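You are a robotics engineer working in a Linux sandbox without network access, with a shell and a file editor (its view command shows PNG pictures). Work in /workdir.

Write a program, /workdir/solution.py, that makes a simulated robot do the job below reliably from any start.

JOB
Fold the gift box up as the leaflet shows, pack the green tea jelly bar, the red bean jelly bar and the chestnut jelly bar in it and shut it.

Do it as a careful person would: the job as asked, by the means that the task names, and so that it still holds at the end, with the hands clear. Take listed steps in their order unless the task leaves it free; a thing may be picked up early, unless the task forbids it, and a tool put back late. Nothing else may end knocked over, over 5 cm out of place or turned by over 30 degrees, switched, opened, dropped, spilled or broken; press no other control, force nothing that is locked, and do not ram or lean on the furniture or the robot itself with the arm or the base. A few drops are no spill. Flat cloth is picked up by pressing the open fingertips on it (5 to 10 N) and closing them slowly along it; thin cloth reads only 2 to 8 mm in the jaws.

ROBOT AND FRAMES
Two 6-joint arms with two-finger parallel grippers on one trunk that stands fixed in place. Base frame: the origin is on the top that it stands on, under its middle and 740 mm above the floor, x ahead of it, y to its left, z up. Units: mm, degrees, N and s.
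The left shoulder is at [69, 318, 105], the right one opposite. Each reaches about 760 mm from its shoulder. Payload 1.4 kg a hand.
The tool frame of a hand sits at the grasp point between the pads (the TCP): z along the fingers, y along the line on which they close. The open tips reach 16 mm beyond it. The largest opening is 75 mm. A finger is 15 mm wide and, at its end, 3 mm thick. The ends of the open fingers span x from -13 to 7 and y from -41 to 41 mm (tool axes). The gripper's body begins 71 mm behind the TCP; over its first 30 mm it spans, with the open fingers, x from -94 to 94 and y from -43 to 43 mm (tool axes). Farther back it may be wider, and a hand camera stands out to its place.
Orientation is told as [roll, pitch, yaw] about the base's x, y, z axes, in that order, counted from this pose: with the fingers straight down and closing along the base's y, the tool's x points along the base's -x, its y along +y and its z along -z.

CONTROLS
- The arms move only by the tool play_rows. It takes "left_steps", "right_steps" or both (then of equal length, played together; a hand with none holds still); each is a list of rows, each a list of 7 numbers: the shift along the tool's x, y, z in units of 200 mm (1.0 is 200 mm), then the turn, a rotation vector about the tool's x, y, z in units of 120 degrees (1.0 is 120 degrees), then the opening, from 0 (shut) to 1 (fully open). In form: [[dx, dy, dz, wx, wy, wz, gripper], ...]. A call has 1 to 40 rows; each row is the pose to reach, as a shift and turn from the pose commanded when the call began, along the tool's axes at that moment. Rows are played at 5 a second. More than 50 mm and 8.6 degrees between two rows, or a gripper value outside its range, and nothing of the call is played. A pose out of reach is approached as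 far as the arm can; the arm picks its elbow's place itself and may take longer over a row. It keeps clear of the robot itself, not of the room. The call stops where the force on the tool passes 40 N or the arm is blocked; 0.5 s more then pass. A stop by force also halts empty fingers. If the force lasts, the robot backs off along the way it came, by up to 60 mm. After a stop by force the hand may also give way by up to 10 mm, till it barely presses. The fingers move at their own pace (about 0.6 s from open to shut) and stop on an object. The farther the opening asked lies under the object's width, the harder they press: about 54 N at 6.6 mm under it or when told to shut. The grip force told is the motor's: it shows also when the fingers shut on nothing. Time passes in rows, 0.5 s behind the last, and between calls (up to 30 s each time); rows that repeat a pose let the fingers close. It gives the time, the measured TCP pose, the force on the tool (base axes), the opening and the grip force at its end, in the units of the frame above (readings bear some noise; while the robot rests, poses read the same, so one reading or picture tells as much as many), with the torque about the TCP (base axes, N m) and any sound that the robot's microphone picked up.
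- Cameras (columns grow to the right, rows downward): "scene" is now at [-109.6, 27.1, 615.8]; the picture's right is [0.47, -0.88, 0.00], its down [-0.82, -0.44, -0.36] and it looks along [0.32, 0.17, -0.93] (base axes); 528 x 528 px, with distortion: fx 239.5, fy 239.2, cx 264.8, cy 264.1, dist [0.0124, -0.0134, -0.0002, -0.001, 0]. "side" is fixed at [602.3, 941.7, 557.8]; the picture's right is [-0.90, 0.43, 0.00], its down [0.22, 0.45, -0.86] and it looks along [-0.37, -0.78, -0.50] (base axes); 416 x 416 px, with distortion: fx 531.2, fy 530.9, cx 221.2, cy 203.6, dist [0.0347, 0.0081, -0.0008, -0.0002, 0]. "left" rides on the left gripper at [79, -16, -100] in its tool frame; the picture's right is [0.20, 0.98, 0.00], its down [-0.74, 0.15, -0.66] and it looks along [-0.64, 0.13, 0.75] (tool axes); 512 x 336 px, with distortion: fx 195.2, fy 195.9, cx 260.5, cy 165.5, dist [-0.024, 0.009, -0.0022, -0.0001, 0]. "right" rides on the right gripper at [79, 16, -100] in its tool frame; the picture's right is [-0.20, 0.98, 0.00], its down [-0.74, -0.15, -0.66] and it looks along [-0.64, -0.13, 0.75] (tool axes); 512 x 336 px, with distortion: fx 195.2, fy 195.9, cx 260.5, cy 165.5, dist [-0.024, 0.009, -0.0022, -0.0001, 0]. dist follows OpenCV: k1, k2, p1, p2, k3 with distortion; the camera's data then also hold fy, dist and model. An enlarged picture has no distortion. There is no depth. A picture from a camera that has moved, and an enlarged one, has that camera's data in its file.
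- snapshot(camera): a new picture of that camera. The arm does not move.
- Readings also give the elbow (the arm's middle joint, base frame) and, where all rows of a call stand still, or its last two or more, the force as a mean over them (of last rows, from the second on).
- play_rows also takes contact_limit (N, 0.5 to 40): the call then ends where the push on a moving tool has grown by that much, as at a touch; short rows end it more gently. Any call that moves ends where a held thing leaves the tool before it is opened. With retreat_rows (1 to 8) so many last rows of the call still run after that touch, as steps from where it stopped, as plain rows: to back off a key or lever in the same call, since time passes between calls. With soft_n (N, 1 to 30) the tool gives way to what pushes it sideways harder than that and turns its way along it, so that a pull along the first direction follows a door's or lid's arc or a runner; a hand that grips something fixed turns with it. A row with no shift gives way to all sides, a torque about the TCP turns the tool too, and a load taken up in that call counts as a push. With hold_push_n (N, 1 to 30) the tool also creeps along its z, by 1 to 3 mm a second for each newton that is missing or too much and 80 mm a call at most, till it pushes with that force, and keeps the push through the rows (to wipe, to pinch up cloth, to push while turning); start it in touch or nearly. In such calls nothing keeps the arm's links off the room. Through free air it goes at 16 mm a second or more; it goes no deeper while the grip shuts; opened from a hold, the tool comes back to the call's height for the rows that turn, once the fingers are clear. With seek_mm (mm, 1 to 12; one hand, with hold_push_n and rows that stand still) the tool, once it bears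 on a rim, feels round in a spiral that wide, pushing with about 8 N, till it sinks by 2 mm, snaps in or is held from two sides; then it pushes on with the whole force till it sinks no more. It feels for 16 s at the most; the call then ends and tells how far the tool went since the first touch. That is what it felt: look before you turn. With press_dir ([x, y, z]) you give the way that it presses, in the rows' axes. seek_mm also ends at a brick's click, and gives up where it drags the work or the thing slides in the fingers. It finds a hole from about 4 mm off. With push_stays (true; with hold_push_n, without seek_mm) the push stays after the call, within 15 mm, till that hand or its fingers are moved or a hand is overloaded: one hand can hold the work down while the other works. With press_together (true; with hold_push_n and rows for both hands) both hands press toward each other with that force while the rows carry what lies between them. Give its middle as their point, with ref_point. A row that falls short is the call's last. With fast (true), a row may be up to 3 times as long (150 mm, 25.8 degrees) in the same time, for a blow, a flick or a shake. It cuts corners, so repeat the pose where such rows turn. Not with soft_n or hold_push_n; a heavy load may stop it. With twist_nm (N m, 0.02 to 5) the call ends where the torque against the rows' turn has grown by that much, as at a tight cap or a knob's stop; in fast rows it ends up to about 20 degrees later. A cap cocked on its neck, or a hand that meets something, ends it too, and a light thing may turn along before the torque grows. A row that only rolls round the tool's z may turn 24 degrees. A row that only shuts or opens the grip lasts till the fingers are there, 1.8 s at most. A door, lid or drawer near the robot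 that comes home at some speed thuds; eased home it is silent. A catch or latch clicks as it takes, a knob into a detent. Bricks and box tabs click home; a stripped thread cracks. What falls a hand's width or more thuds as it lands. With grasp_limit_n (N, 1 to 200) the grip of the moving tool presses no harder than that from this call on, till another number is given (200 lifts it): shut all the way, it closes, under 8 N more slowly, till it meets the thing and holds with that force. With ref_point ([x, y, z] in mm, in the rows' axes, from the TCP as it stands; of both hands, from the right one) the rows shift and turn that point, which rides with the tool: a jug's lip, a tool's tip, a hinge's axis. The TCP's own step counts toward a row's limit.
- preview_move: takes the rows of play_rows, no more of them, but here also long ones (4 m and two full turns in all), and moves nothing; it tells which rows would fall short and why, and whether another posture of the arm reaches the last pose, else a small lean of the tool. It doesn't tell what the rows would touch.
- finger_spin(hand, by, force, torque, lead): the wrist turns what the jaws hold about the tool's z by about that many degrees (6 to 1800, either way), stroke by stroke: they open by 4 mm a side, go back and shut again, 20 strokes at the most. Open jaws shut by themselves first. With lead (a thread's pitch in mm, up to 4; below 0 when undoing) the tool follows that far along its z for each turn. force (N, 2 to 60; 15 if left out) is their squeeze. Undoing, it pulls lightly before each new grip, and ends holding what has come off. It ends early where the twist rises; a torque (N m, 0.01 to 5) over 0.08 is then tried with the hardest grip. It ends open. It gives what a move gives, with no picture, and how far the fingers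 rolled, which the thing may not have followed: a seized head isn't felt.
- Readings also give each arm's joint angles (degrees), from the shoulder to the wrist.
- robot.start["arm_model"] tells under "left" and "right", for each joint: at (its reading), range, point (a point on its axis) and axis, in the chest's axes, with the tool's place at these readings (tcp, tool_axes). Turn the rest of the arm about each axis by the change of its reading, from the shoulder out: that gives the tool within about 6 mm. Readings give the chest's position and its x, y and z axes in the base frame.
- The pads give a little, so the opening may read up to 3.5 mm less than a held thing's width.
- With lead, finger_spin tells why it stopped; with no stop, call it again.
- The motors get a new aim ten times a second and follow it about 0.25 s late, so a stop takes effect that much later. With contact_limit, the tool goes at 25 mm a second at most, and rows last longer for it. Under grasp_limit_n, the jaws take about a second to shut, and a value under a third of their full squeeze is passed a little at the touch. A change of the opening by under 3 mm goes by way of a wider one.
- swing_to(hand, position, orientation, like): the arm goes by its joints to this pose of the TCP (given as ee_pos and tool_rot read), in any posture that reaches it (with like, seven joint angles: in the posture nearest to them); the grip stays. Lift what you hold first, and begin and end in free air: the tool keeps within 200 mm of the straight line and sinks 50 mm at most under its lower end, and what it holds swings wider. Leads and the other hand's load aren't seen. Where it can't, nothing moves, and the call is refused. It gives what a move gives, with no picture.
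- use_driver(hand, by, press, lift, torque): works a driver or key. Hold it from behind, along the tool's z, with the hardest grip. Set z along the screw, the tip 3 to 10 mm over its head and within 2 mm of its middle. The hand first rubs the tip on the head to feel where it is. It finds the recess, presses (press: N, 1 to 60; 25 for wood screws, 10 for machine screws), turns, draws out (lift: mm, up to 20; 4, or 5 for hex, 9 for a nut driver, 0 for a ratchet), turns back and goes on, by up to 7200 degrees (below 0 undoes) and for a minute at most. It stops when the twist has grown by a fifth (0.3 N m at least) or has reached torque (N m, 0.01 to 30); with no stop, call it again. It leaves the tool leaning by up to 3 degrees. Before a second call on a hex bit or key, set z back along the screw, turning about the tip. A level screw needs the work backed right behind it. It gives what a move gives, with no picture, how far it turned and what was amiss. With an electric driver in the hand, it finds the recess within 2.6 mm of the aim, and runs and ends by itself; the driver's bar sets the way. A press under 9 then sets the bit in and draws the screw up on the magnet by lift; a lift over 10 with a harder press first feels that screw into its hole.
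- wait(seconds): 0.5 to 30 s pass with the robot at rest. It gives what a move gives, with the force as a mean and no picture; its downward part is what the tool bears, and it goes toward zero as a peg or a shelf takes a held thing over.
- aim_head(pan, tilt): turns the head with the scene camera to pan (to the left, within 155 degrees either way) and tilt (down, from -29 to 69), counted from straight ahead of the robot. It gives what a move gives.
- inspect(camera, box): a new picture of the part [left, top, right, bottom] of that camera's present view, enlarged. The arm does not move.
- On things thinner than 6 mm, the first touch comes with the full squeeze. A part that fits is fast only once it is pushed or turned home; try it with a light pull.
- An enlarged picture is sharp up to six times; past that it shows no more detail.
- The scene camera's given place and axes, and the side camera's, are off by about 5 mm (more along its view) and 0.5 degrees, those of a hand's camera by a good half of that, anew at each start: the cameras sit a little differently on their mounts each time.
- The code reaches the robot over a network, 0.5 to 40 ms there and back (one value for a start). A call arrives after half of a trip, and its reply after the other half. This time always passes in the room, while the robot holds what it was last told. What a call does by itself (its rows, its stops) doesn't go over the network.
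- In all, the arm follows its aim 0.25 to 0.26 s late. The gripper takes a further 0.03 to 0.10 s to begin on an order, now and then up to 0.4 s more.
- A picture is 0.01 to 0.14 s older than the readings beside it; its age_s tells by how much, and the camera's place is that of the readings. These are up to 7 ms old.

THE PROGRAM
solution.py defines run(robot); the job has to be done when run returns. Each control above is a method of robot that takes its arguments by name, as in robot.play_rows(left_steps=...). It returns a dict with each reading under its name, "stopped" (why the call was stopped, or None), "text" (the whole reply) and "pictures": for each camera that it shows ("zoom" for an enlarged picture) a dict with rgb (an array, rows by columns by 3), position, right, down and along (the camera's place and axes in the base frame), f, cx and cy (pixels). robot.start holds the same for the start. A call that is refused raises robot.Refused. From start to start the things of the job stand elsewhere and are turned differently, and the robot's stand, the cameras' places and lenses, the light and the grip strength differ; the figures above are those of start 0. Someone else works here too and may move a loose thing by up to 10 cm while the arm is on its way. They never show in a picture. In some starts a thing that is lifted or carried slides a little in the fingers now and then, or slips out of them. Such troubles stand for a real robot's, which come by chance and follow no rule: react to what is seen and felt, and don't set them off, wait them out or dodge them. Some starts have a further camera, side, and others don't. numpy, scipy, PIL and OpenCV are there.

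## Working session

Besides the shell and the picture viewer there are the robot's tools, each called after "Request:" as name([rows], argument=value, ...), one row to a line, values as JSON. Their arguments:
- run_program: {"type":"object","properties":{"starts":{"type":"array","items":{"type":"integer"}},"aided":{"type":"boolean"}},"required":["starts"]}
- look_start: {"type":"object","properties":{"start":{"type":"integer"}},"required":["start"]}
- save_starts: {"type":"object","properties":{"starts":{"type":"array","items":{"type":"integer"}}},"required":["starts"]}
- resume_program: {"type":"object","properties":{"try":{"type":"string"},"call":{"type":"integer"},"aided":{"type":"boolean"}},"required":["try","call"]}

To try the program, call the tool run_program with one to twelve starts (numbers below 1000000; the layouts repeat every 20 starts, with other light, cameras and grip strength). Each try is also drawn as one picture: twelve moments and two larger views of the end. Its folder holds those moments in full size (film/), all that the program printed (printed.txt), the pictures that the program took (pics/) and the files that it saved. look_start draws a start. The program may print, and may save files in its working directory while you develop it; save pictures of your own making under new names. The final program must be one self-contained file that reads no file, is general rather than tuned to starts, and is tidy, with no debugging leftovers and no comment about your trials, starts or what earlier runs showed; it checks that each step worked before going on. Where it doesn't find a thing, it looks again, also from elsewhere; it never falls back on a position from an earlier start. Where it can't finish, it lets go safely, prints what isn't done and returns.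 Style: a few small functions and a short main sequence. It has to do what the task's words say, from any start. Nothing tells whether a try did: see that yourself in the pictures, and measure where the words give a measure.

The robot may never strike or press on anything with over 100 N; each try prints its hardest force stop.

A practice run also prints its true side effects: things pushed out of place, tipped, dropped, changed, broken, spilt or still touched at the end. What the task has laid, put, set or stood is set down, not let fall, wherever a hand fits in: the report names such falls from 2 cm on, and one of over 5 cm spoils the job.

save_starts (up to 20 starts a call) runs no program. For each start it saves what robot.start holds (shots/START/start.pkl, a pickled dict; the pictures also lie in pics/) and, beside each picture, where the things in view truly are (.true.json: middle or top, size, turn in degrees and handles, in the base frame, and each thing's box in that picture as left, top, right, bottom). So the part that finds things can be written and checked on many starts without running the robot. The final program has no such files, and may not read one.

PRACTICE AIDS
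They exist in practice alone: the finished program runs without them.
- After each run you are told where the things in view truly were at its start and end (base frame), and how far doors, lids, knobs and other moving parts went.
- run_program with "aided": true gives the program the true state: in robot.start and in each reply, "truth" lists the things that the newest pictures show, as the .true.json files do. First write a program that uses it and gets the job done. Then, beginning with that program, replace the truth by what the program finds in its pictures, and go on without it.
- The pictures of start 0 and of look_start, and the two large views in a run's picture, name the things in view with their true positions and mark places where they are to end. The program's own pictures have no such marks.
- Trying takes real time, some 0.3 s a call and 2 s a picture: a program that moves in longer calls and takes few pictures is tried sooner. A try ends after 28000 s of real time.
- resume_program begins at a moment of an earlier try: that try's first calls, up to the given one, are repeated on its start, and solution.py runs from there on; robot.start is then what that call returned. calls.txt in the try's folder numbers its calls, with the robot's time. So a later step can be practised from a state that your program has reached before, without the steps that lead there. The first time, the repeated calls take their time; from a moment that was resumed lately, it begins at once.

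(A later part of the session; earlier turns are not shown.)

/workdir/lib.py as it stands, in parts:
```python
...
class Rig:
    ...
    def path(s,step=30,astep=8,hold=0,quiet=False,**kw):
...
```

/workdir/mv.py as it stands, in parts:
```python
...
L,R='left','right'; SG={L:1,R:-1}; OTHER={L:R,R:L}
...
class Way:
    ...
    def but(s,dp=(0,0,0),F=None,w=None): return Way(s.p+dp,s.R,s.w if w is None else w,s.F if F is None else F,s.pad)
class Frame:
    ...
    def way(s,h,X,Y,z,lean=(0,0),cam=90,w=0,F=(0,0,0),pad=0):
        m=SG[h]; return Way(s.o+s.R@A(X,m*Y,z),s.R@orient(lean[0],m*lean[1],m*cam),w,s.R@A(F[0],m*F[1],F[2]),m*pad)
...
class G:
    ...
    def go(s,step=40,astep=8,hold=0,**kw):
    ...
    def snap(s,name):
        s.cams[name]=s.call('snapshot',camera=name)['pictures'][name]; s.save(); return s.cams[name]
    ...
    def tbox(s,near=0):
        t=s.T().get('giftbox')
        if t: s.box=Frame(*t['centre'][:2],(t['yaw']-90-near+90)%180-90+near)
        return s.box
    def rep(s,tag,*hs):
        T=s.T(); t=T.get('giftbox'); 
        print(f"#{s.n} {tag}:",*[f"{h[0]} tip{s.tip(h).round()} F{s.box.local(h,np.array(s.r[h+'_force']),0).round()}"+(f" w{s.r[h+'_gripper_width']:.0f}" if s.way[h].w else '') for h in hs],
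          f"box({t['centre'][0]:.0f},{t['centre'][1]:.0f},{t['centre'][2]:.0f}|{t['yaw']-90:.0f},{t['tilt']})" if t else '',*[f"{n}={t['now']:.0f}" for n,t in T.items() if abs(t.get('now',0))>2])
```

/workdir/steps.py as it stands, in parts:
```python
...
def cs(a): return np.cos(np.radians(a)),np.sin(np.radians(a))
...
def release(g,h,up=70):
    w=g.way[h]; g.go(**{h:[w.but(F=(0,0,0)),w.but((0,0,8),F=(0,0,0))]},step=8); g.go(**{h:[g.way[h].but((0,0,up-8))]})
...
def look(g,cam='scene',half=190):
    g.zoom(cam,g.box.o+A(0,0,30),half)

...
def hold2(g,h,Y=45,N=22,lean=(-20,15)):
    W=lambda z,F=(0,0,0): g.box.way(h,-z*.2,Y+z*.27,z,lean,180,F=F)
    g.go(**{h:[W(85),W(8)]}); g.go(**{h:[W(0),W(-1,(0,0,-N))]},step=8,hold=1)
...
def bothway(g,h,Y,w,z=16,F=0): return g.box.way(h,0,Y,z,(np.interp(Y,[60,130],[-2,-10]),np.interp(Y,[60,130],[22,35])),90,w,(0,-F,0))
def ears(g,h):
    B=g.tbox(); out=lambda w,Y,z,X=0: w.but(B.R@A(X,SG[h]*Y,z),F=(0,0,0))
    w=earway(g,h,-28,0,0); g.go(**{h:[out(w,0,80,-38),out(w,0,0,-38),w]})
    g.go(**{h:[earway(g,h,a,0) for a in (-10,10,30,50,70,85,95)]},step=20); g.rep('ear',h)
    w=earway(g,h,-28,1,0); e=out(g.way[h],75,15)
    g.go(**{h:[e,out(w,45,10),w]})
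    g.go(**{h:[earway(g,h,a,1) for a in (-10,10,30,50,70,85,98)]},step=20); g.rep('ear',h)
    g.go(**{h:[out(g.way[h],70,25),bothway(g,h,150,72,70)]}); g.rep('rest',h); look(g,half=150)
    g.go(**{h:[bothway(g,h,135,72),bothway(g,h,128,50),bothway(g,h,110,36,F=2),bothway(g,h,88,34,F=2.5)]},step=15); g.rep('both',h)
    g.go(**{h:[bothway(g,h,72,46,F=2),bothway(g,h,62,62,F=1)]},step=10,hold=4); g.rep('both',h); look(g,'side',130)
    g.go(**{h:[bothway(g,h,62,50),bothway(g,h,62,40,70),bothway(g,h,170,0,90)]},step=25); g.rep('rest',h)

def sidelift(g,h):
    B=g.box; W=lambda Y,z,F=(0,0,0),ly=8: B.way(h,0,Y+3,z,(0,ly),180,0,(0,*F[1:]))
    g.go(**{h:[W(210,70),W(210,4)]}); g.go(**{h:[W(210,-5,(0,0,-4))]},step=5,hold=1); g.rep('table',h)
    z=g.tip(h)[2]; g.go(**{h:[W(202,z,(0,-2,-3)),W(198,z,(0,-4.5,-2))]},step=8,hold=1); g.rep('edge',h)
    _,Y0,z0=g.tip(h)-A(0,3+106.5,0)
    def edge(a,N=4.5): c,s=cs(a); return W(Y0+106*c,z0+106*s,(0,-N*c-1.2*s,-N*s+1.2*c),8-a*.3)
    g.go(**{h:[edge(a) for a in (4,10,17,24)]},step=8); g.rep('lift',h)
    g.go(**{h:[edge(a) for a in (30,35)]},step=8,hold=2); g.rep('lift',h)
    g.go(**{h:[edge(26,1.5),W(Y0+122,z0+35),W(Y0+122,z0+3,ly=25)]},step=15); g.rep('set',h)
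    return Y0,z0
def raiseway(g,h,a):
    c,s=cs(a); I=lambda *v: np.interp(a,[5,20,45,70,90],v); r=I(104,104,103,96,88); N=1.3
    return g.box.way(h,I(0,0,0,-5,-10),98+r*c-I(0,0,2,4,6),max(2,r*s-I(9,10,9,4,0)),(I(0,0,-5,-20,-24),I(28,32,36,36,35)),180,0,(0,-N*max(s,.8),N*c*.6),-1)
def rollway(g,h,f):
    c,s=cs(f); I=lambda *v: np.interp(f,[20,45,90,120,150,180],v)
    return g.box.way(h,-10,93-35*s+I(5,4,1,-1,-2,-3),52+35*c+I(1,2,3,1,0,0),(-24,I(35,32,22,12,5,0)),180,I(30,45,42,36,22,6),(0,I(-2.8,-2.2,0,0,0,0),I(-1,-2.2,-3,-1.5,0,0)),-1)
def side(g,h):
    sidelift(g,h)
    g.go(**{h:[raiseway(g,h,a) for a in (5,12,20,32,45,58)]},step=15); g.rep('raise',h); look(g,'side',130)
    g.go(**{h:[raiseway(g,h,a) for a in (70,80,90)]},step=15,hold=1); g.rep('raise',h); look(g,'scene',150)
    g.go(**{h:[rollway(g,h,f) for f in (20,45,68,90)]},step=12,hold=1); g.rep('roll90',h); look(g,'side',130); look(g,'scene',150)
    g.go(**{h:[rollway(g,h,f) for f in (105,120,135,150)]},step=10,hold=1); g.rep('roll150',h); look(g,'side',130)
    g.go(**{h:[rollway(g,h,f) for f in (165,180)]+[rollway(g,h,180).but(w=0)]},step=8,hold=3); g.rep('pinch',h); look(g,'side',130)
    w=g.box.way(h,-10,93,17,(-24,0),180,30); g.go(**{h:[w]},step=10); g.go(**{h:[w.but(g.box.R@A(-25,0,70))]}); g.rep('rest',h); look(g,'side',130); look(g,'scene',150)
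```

View /workdir/tmp/a.png

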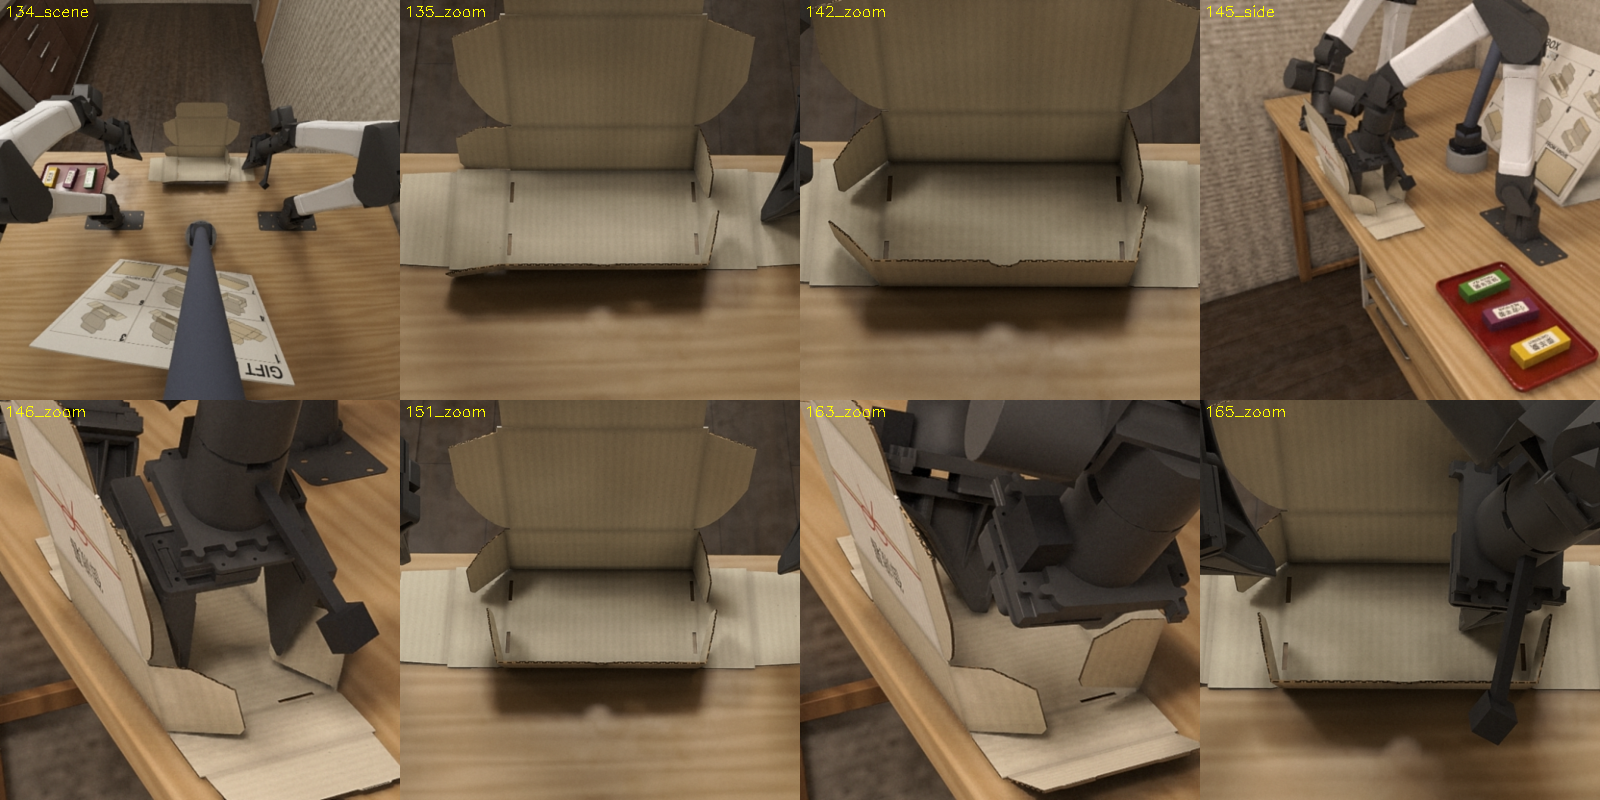

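```bash
cd /workdir
python3 - <<'E'
s=open('steps.py').read()
i=s.index("    g.go(**{h:[bothway(g,h,135,72),bothway"); j=s.index("def sidelift")
s=s[:i]+'''    g.go(**{h:[bothway(g,h,142,72),bothway(g,h,120,70),bothway(g,h,108,48,F=1.5),bothway(g,h,90,42,F=2)]},step=15); g.rep('both',h)
    g.go(**{h:[bothway(g,h,74,48,F=1.5),bothway(g,h,64,60,F=1)]},step=10,hold=4); g.rep('both',h)
    g.go(**{h:[bothway(g,h,64,44),bothway(g,h,70,30,68)]},step=25); g.rep('up',h)
def square(g,h):
    W=lambda z,w,F=0: g.box.way(h,0,99,z,(-3,5),90,w,(0,0,-F))
    g.go(**{h:[W(70,62),W(58,62)]}); g.go(**{h:[W(53,60,1),W(49,48,4),W(44,38,7),W(41,34,8)]},step=4,hold=2); g.rep('square',h); look(g,'side',130)
    g.go(**{h:[W(48,34),W(75,34)]},step=15); g.go(**{h:[bothway(g,h,170,0,90)]}); g.rep('rest',h)
'''+s[j:]
i=s.index("def raiseway"); j=s.index("def rollway")
s=s[:i]+'''def raiseway(g,h,a):
    c,s=cs(a); I=lambda *v: np.interp(a,[1,15,30,50,75,100],v); r=I(96,92,89,88,88,88); N=1.3
    return g.box.way(h,I(0,0,0,0,-5,-10),96+r*c,1+r*s,(I(0,0,0,-5,-20,-24),I(54,54,50,42,36,34)),180,0,(0,-N*max(s,.4),N*c),-1)
'''+s[j:]
s=s.replace("for a in (5,12,20,32,45,58)","for a in (1,8,15,30,45,60)").replace("for a in (70,80,90)","for a in (75,88,100)").replace("for f in (20,45,68,90)","for f in (35,50,70,90)")
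s=s.replace("W(Y0+122,z0+3,ly=25)]","W(Y0+122,z0+5,ly=30),W(Y0+118,z0+5,ly=54)]")
open('steps.py','w').write(s)
E
cat > solution.py <<'E'
import sys; sys.path.insert(0,'/workdir')
from steps import *
def run(robot):
    g=G(robot,at=('037',109)); g.snap('scene'); B=g.tbox(); look(g); h=L
    g.go(**{h:[bothway(g,h,142,72),bothway(g,h,120,70),bothway(g,h,108,48,F=1.5),bothway(g,h,90,42,F=2)]},step=15); g.rep('both',h)
    g.go(**{h:[bothway(g,h,74,48,F=1.5),bothway(g,h,64,60,F=1)]},step=10,hold=4); g.rep('both',h)
    g.go(**{h:[bothway(g,h,64,44),bothway(g,h,70,30,68)]},step=25); g.rep('up',h)
    square(g,h)
    release(g,R,85); look(g); g.tbox(); hold2(g,R); g.rep('hold',R); side(g,L)
E
```

```text
(no output)
```

Request:
resume_program(try="037_start0", call=109, aided=true)

```text
start 0: the program ran to its end; ended at 216 s after 37 calls; force stops 0; side effects: gift is still touched; picture: runs/038_start0/film.png
truly, at the start (base frame, mm): gift box middle [205.0, 98.0, 1.0], turned 85.0 degrees; green tea jelly bar middle [217.0, 413.0, 13.0], turned 3.0 degrees; gift box inside top [201.0, 98.0, 2.0], turned 85.0 degrees; red bean jelly bar middle [217.0, 485.0, 13.0], turned -4.0 degrees; chestnut jelly bar middle [217.0, 557.0, 13.0], turned 2.0 degrees; sweets tray middle [217.0, 485.0, 6.0], turned 0.0 degrees; gift box left front ear middle [275.0, -26.0, 1.0], turned to -0.0 degrees (shut 90.0, open 0.0); gift box left inner wall middle [190.0, -80.0, 1.0], turned to 0.0 degrees (shut 90.0, open 0.0); gift box left wall top middle [192.0, -52.0, 1.0], turned to 0.0 degrees (shut 90.0, open 0.0); gift box left outer wall middle [195.0, -24.0, 1.0], turned to -0.0 degrees (shut 90.0, open 0.0); gift box right inner wall middle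 [221.0, 275.0, 1.0], turned to 0.0 degrees (shut 90.0, open 0.0); gift box right wall top middle [218.0, 248.0, 1.0], turned to 0.0 degrees (shut 90.0, open 0.0); gift box left back ear middle [115.0, -13.0, 1.0], turned to 0.0 degrees (shut 90.0, open 0.0); gift box front wall middle [287.0, 91.0, 1.0], turned to 0.0 degrees (shut 90.0, open 0.0); gift box right outer wall middle [216.0, 219.0, 1.0], turned to 0.0 degrees (shut 90.0, open 0.0); gift box right back ear middle [135.0, 222.0, 1.0], turned to 0.0 degrees (shut 90.0, open 0.0)
truly, at the end (base frame, mm): gift box middle [269.0, 0.0, 1.0], turned -90.0 degrees; green tea jelly bar middle [217.0, 413.0, 13.0], turned 3.0 degrees; gift box inside top [273.0, 0.0, 2.0], turned -90.0 degrees; red bean jelly bar middle [217.0, 485.0, 13.0], turned -4.0 degrees; chestnut jelly bar middle [217.0, 557.0, 13.0], turned 2.0 degrees; gift box right front ear middle [231.0, -100.0, 30.0], turned to 76.7 degrees (shut 90.0, open 0.0); gift box left inner wall middle [268.0, 110.0, 62.0], turned to 65.0 degrees (shut 90.0, open 0.0); gift box right back ear middle [307.0, -98.0, 30.0], turned to 79.0 degrees (shut 90.0, open 0.0); gift box left front ear middle [230.0, 98.0, 30.0], turned to 77.2 degrees (shut 90.0, open 0.0); gift box front wall middle [207.0, -1.0, 26.0], turned to 77.3 degrees (shut 90.0, open 0.0); gift box right outer wall middle [269.0, -122.0, 1.0], turned to 0.2 degrees (shut 90.0, open 0.0); gift box left wall top middle [268.0, 129.0, 43.0], turned to 24.1 degrees (shut 90.0, open 0.0); gift box back wall middle [330.0, 0.0, 26.0], turned to 77.2 degrees (shut 90.0, open 0.0); gift box left outer wall middle [268.0, 112.0, 21.0], turned to 50.4 degrees (shut 90.0, open 0.0); gift box right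 wall top middle [269.0, -151.0, 1.0], turned to -0.8 degrees (shut 90.0, open 0.0); gift box left back ear middle [306.0, 99.0, 30.0], turned to 77.1 degrees (shut 90.0, open 0.0)
truly, parts that move: gift box left front ear turns from 90 (shut) to 0 (open) degrees: -0 at the start, -8 to 146.1 on the way, 77.2 at the end; gift box left inner wall turns from 90 (shut) to 0 (open) degrees: 0 at the start, 0 to 117.8 on the way, 65 at the end; gift box left wall top turns from 90 (shut) to 0 (open) degrees: 0 at the start, -0.4 to 44.4 on the way, 24.1 at the end; gift box left outer wall turns from 90 (shut) to 0 (open) degrees: -0 at the start, -0 to 90 on the way, 50.4 at the end; gift box right inner wall turns from 90 (shut) to 0 (open) degrees: 0 at the start, 0 to 2.4 on the way, 0.8 at the end; gift box right wall top turns from 90 (shut) to 0 (open) degrees: 0 at the start, -1.3 to 1.2 on the way, -0.8 at the end; gift box left back ear turns from 90 (shut) to 0 (open) degrees: 0 at the start, -6.1 to 143.6 on the way, 77.1 at the end; gift box front wall turns from 90 (shut) to 0 (open) degrees: 0 at the start, 0 to 87.9 on the way, 77.3 at the end
: l tip[-1. 83. 19.] F[-2.  3. -1.] w42 box(268,-2,1|-180,0) Rbackear=114 Rfrontear=119 Lfrontear=77 Lbackear=79
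#113 both: l tip[-1. 61. 18.] F[-0.  1.  0.] w60 box(268,-2,1|-180,0) Rbackear=144 Rfrontear=146 Lfrontear=77 Lbackear=79 front=78 back=76
#114 up: l tip[-3. 70. 66.] F[ 0.  0. -1.] w30 box(268,-2,1|-180,0) Rfrontear=77 Rbackear=75 Lfrontear=77 Lbackear=79 front=69
#116 square: l tip[ -1. 106.  40.] F[2. 2. 7.] w34 box(268,-2,1|-180,0) Rbackear=64 Rfrontear=67 Lfrontear=77 Lbackear=79
#120 rest: l tip[ -2. 170.  90.] F[2. 0. 0.] box(268,-2,1|-180,0) Lfrontear=77 Lbackear=79 Rfrontear=67 Rbackear=64
#125 hold: r tip[-6. 50. -5.] F[ 0. -1. 20.] box(269,0,1|-180,0) Lfrontear=77 Lbackear=79 front=82 back=79 Rfrontear=67 Rbackear=64
#127 table: l tip[ -3. 214.  -5.] F[0. 0. 6.] box(269,0,1|-180,0) Lfrontear=77 Lbackear=79 front=82 back=79 Rbackear=64 Rfrontear=67
#128 edge: l tip[ -2. 203.  -5.] F[-0.  8.  6.] box(269,0,1|-180,0) Lfrontear=77 Lbackear=79 front=82 back=79 Rbackear=64 Rfrontear=67
#129 lift: l tip[ -1. 183.  39.] F[-1.  3.  1.] box(269,0,1|-180,0) Rinner=24 Lfrontear=77 Rwalltop=29 Lbackear=79 front=82 back=79 Rbackear=64 Rfrontear=67
#130 lift: l tip[ -0. 168.  55.] F[-0.  2.  0.] box(269,0,1|-180,0) Rinner=24 Lfrontear=77 Rwalltop=39 Lbackear=79 front=82 back=79 Router=9 Rbackear=64 Rfrontear=67
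#131 set: l tip[ -3. 214.  -1.] F[-0. -1. -0.] box(269,0,1|-180,0) Rinner=8 Lfrontear=77 Lbackear=79 front=82 Rwalltop=16 back=79 Rbackear=64
#132 raise: l tip[ -2. 138.  81.] F[1. 1. 0.] box(269,0,1|-180,0) Rinner=18 Rwalltop=32 Lfrontear=77 Lbackear=79 front=76 back=74 Router=41 Rfrontear=71 Rbackear=70
#134 raise: l tip[-11.  78.  93.] F[0. 0. 1.] box(269,0,1|-180,0) Rinner=17 Rwalltop=31 Lfrontear=77 Lbackear=79 front=74 Rfrontear=86 Router=79 back=74 Rbackear=86
#136 roll90: l tip[-16.  62.  50.] F[-1.  1.  2.] w42 box(269,0,1|-180,0) Rwalltop=44 Rinner=59 Rfrontear=90 Router=88 Lfrontear=77 Rbackear=90 Lbackear=79 front=74 back=74
#139 roll150: l tip[-13.  71.  34.] F[-3.  5. 10.] w25 box(269,0,1|-180,0) Rwalltop=25 Rinner=111 Rfrontear=89 Router=90 Lfrontear=77 Rbackear=89 Lbackear=79 front=75 back=75
#141 pinch: l tip[-12.  80.  32.] F[-2.  4.  7.] box(269,0,1|-180,0) Rwalltop=33 Rinner=118 Rfrontear=90 Router=90 Rbackear=90 Lfrontear=77 Lbackear=79 front=76 back=76
#144 rest: l tip[-37.  94.  84.] F[ 0. -1. -1.] w30 box(269,0,1|-180,0) Lfrontear=77 Rinner=65 Lbackear=79 Rfrontear=77 front=77 Rwalltop=24 back=77 Router=50 Rbackear=77
```

```bash
cd /workdir; python3 viz.py last 4 400 "2:"
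```

```text
runs/038_start0 11
```

View /workdir/tmp/a.png

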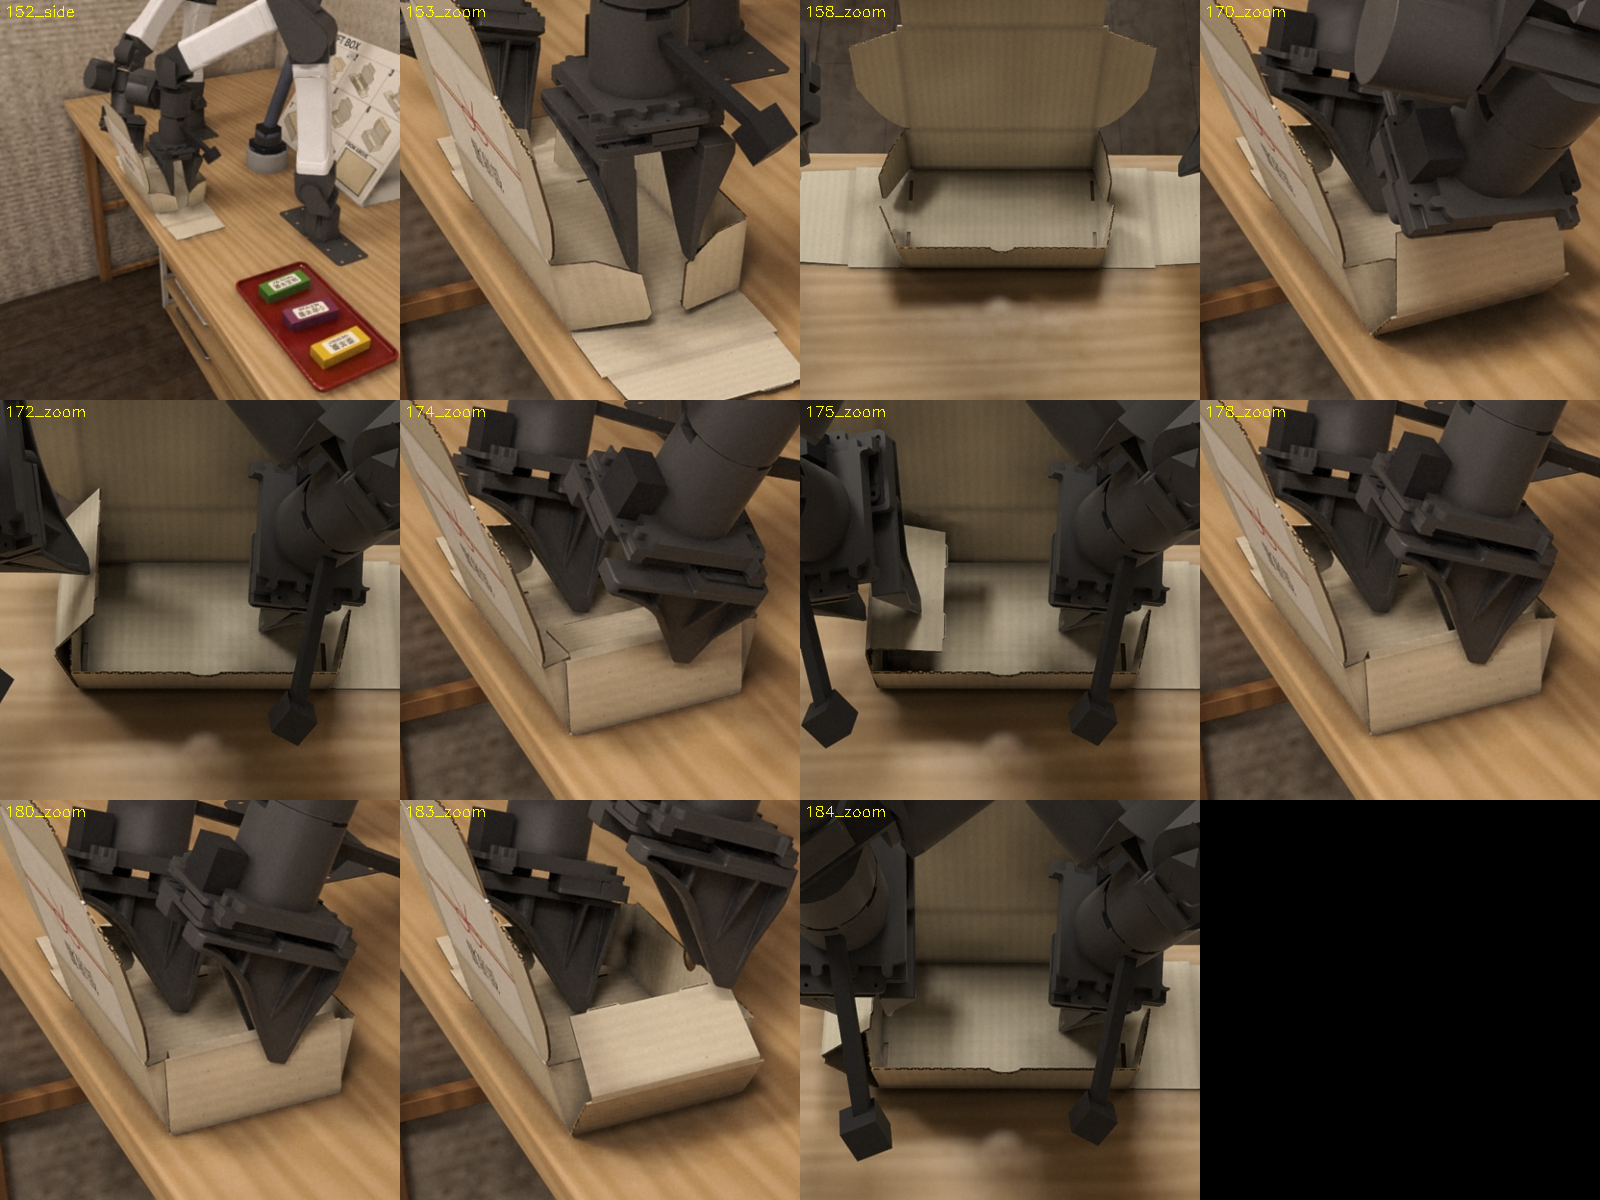

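```bash
cd /workdir
cat > solution.py <<'E'
import sys; sys.path.insert(0,'/workdir')
from steps import *
def run(robot):
    g=G(robot,at=('038',136)); g.snap('scene'); B=g.tbox(); h=L; o=R
    g.go(**{h:[rollway(g,h,f) for f in (105,115)]},step=10,hold=1); g.rep('roll115',h)
    release(g,o,70); g.tbox(); g.rep('free',h)
    W=lambda z,w,F=0: g.box.way(o,-1,95,z,(-20,5),180,w,(0,0,-F))
    g.go(**{o:[W(70,40),W(14,40)]}); g.go(**{o:[W(14,0)]},hold=2,grasp_limit_n=12); g.rep('grab',o); look(g,'scene',150)
    g.go(**{o:[W(6,0,3),W(0,0,6),W(-1,0,15)]},step=5,hold=2); g.rep('down',o); look(g,'scene',150)
    g.go(**{h:[rollway(g,h,f) for f in (135,150)]},step=10,hold=1,grasp_limit_n=200); g.rep('roll150',h); look(g,'side',130)
    g.go(**{h:[rollway(g,h,f) for f in (165,180)]},step=8,hold=1); g.rep('180',h)
    g.go(**{h:[rollway(g,h,180).but(w=0.01)]},step=8,hold=3); g.rep('pinch',h); look(g,'side',130)
    g.go(**{h:[rollway(g,h,180).but(w=0.01,F=(0,0,-12))]},step=8,hold=3); g.rep('press',h); look(g,'side',130)
    w=g.box.way(h,-10,93,17,(-24,0),180,30); g.go(**{h:[w]},step=10); g.go(**{h:[w.but(g.box.R@A(-25,0,70))]}); g.rep('rest',h); look(g,'side',130); look(g,'scene',150)
E
```

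```text
(no output)
```

Request:
resume_program(try="038_start0", call=136, aided=true)

```text
start 0: the program ran to its end; ended at 229 s after 21 calls; force stops 0; side effects: gift is still touched; gift right front ear is still touched; gift right side is still touched; picture: runs/039_start0/film.png
truly, at the start (base frame, mm): gift box middle [205.0, 98.0, 1.0], turned 85.0 degrees; green tea jelly bar middle [217.0, 413.0, 13.0], turned 3.0 degrees; gift box inside top [201.0, 98.0, 2.0], turned 85.0 degrees; red bean jelly bar middle [217.0, 485.0, 13.0], turned -4.0 degrees; chestnut jelly bar middle [217.0, 557.0, 13.0], turned 2.0 degrees; sweets tray middle [217.0, 485.0, 6.0], turned 0.0 degrees; gift box left front ear middle [275.0, -26.0, 1.0], turned to -0.0 degrees (shut 90.0, open 0.0); gift box left inner wall middle [190.0, -80.0, 1.0], turned to 0.0 degrees (shut 90.0, open 0.0); gift box left wall top middle [192.0, -52.0, 1.0], turned to 0.0 degrees (shut 90.0, open 0.0); gift box left outer wall middle [195.0, -24.0, 1.0], turned to -0.0 degrees (shut 90.0, open 0.0); gift box right inner wall middle [221.0, 275.0, 1.0], turned to 0.0 degrees (shut 90.0, open 0.0); gift box right wall top middle [218.0, 248.0, 1.0], turned to 0.0 degrees (shut 90.0, open 0.0); gift box left back ear middle [115.0, -13.0, 1.0], turned to 0.0 degrees (shut 90.0, open 0.0); gift box front wall middle [287.0, 91.0, 1.0], turned to 0.0 degrees (shut 90.0, open 0.0); gift box right outer wall middle [216.0, 219.0, 1.0], turned to 0.0 degrees (shut 90.0, open 0.0); gift box right back ear middle [135.0, 222.0, 1.0], turned to 0.0 degrees (shut 90.0, open 0.0)
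truly, at the end (base frame, mm): gift box middle [267.0, 0.0, 5.0], turned -89.0 degrees; green tea jelly bar middle [217.0, 413.0, 13.0], turned 3.0 degrees; gift box inside top [271.0, 0.0, 6.0], turned -89.0 degrees; red bean jelly bar middle [217.0, 485.0, 13.0], turned -4.0 degrees; chestnut jelly bar middle [217.0, 557.0, 13.0], turned 2.0 degrees; gift box right front ear middle [237.0, -96.0, 26.0], turned to 88.3 degrees (shut 90.0, open 0.0); gift box right outer wall middle [269.0, -122.0, 1.0], turned to 2.6 degrees (shut 90.0, open 0.0); gift box right back ear middle [307.0, -103.0, 28.0], turned to 67.4 degrees (shut 90.0, open 0.0); gift box left inner wall middle [265.0, 105.0, 68.0], turned to 70.3 degrees (shut 90.0, open 0.0); gift box right wall top middle [270.0, -150.0, 1.0], turned to -0.8 degrees (shut 90.0, open 0.0); gift box left front ear middle [233.0, 93.0, 34.0], turned to 86.9 degrees (shut 90.0, open 0.0); gift box left wall top middle [264.0, 127.0, 54.0], turned to 27.9 degrees (shut 90.0, open 0.0); gift box right inner wall middle [270.0, -178.0, 1.0], turned to 0.8 degrees (shut 90.0, open 0.0); gift box left outer wall middle [265.0, 111.0, 30.0], turned to 51.3 degrees (shut 90.0, open 0.0); gift box left back ear middle [301.0, 97.0, 37.0], turned to 80.0 degrees (shut 90.0, open 0.0); gift box front wall middle [211.0, -2.0, 31.0], turned to 89.3 degrees (shut 90.0, open 0.0)
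truly, parts that move: gift box left front ear turns from 90 (shut) to 0 (open) degrees: -0 at the start, -0 to 146.1 on the way, 86.9 at the end; gift box left inner wall turns from 90 (shut) to 0 (open) degrees: 0 at the start, 0 to 126.4 on the way, 70.3 at the end; gift box left wall top turns from 90 (shut) to 0 (open) degrees: 0 at the start, -0.4 to 56.4 on the way, 27.9 at the end; gift box left outer wall turns from 90 (shut) to 0 (open) degrees: -0 at the start, -0 to 90.5 on the way, 51.3 at the end; gift box right inner wall turns from 90 (shut) to 0 (open) degrees: 0 at the start, 0 to 1.5 on the way, 0.8 at the end; gift box right wall top turns from 90 (shut) to 0 (open) degrees: 0 at the start, -1.3 to 0 on the way, -0.8 at the end; gift box left back ear turns from 90 (shut) to 0 (open) degrees: 0 at the start, 0 to 143.6 on the way, 80 at the end; gift box front wall turns from 90 (shut) to 0 (open) degrees: 0 at the start, 0 to 89.3 on the way, 89.3 at the end
#138 roll115: l tip[-14.  62.  40.] F[-0.  1.  2.] w37 box(269,0,1|-180,0) Rwalltop=34 Rinner=85 Rfrontear=89 Router=88 Lfrontear=77 Rbackear=89 Lbackear=79 front=74 back=74
#140 free: l tip[-14.  62.  40.] F[0. 1. 1.] w37 box(269,0,1|-180,0) Rwalltop=34 Rinner=86 Rfrontear=89 Router=88 Rbackear=89 Lfrontear=77 Lbackear=79 front=75 back=75
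#142 grab: r tip[-1. 97. 14.] F[-0. -0. -0.] box(267,0,4|-179,2) Rinner=95 Rwalltop=30 Rfrontear=89 Router=89 Lfrontear=88 Lbackear=79 Rbackear=89 front=75
#144 down: r tip[-0. 97. -0.] F[ 0. -0. 16.] box(267,0,4|-179,2) Rinner=95 Rwalltop=31 Rfrontear=89 Router=89 Lfrontear=88 Lbackear=70 Rbackear=89 front=89
#146 roll150: l tip[-13.  73.  28.] F[-1.  2.  4.] w24 box(267,0,1|-179,0) Rinner=113 Rwalltop=32 Rfrontear=90 Router=90 Lfrontear=88 Lbackear=68 Rbackear=89 front=89
#149 180: l tip[-12.  89.  25.] F[-2.  3.  4.] w8 box(267,0,1|-179,0) Rwalltop=47 Rinner=126 Rfrontear=90 Router=90 Lfrontear=88 Lbackear=68 Rbackear=90 front=89
#150 pinch: l tip[-13.  89.  25.] F[-0.  2.  5.] w7 box(267,0,1|-179,0) Rwalltop=52 Rinner=124 Rfrontear=90 Router=90 Lfrontear=88 Lbackear=68 Rbackear=90 front=89
#152 press: l tip[-15.  89.  23.] F[-2.  3. 16.] w7 box(267,0,1|-179,0) Rinner=121 Rwalltop=56 Rfrontear=90 Router=90 Lfrontear=88 Lbackear=67 Rbackear=90 front=89
#155 rest: l tip[-38.  94.  85.] F[-1.  1. -1.] w30 box(267,0,5|-179,2) Lfrontear=88 Louter=3 Lbackear=67 Rinner=70 Rfrontear=87 Rwalltop=28 Router=51 Rbackear=80 front=89
```

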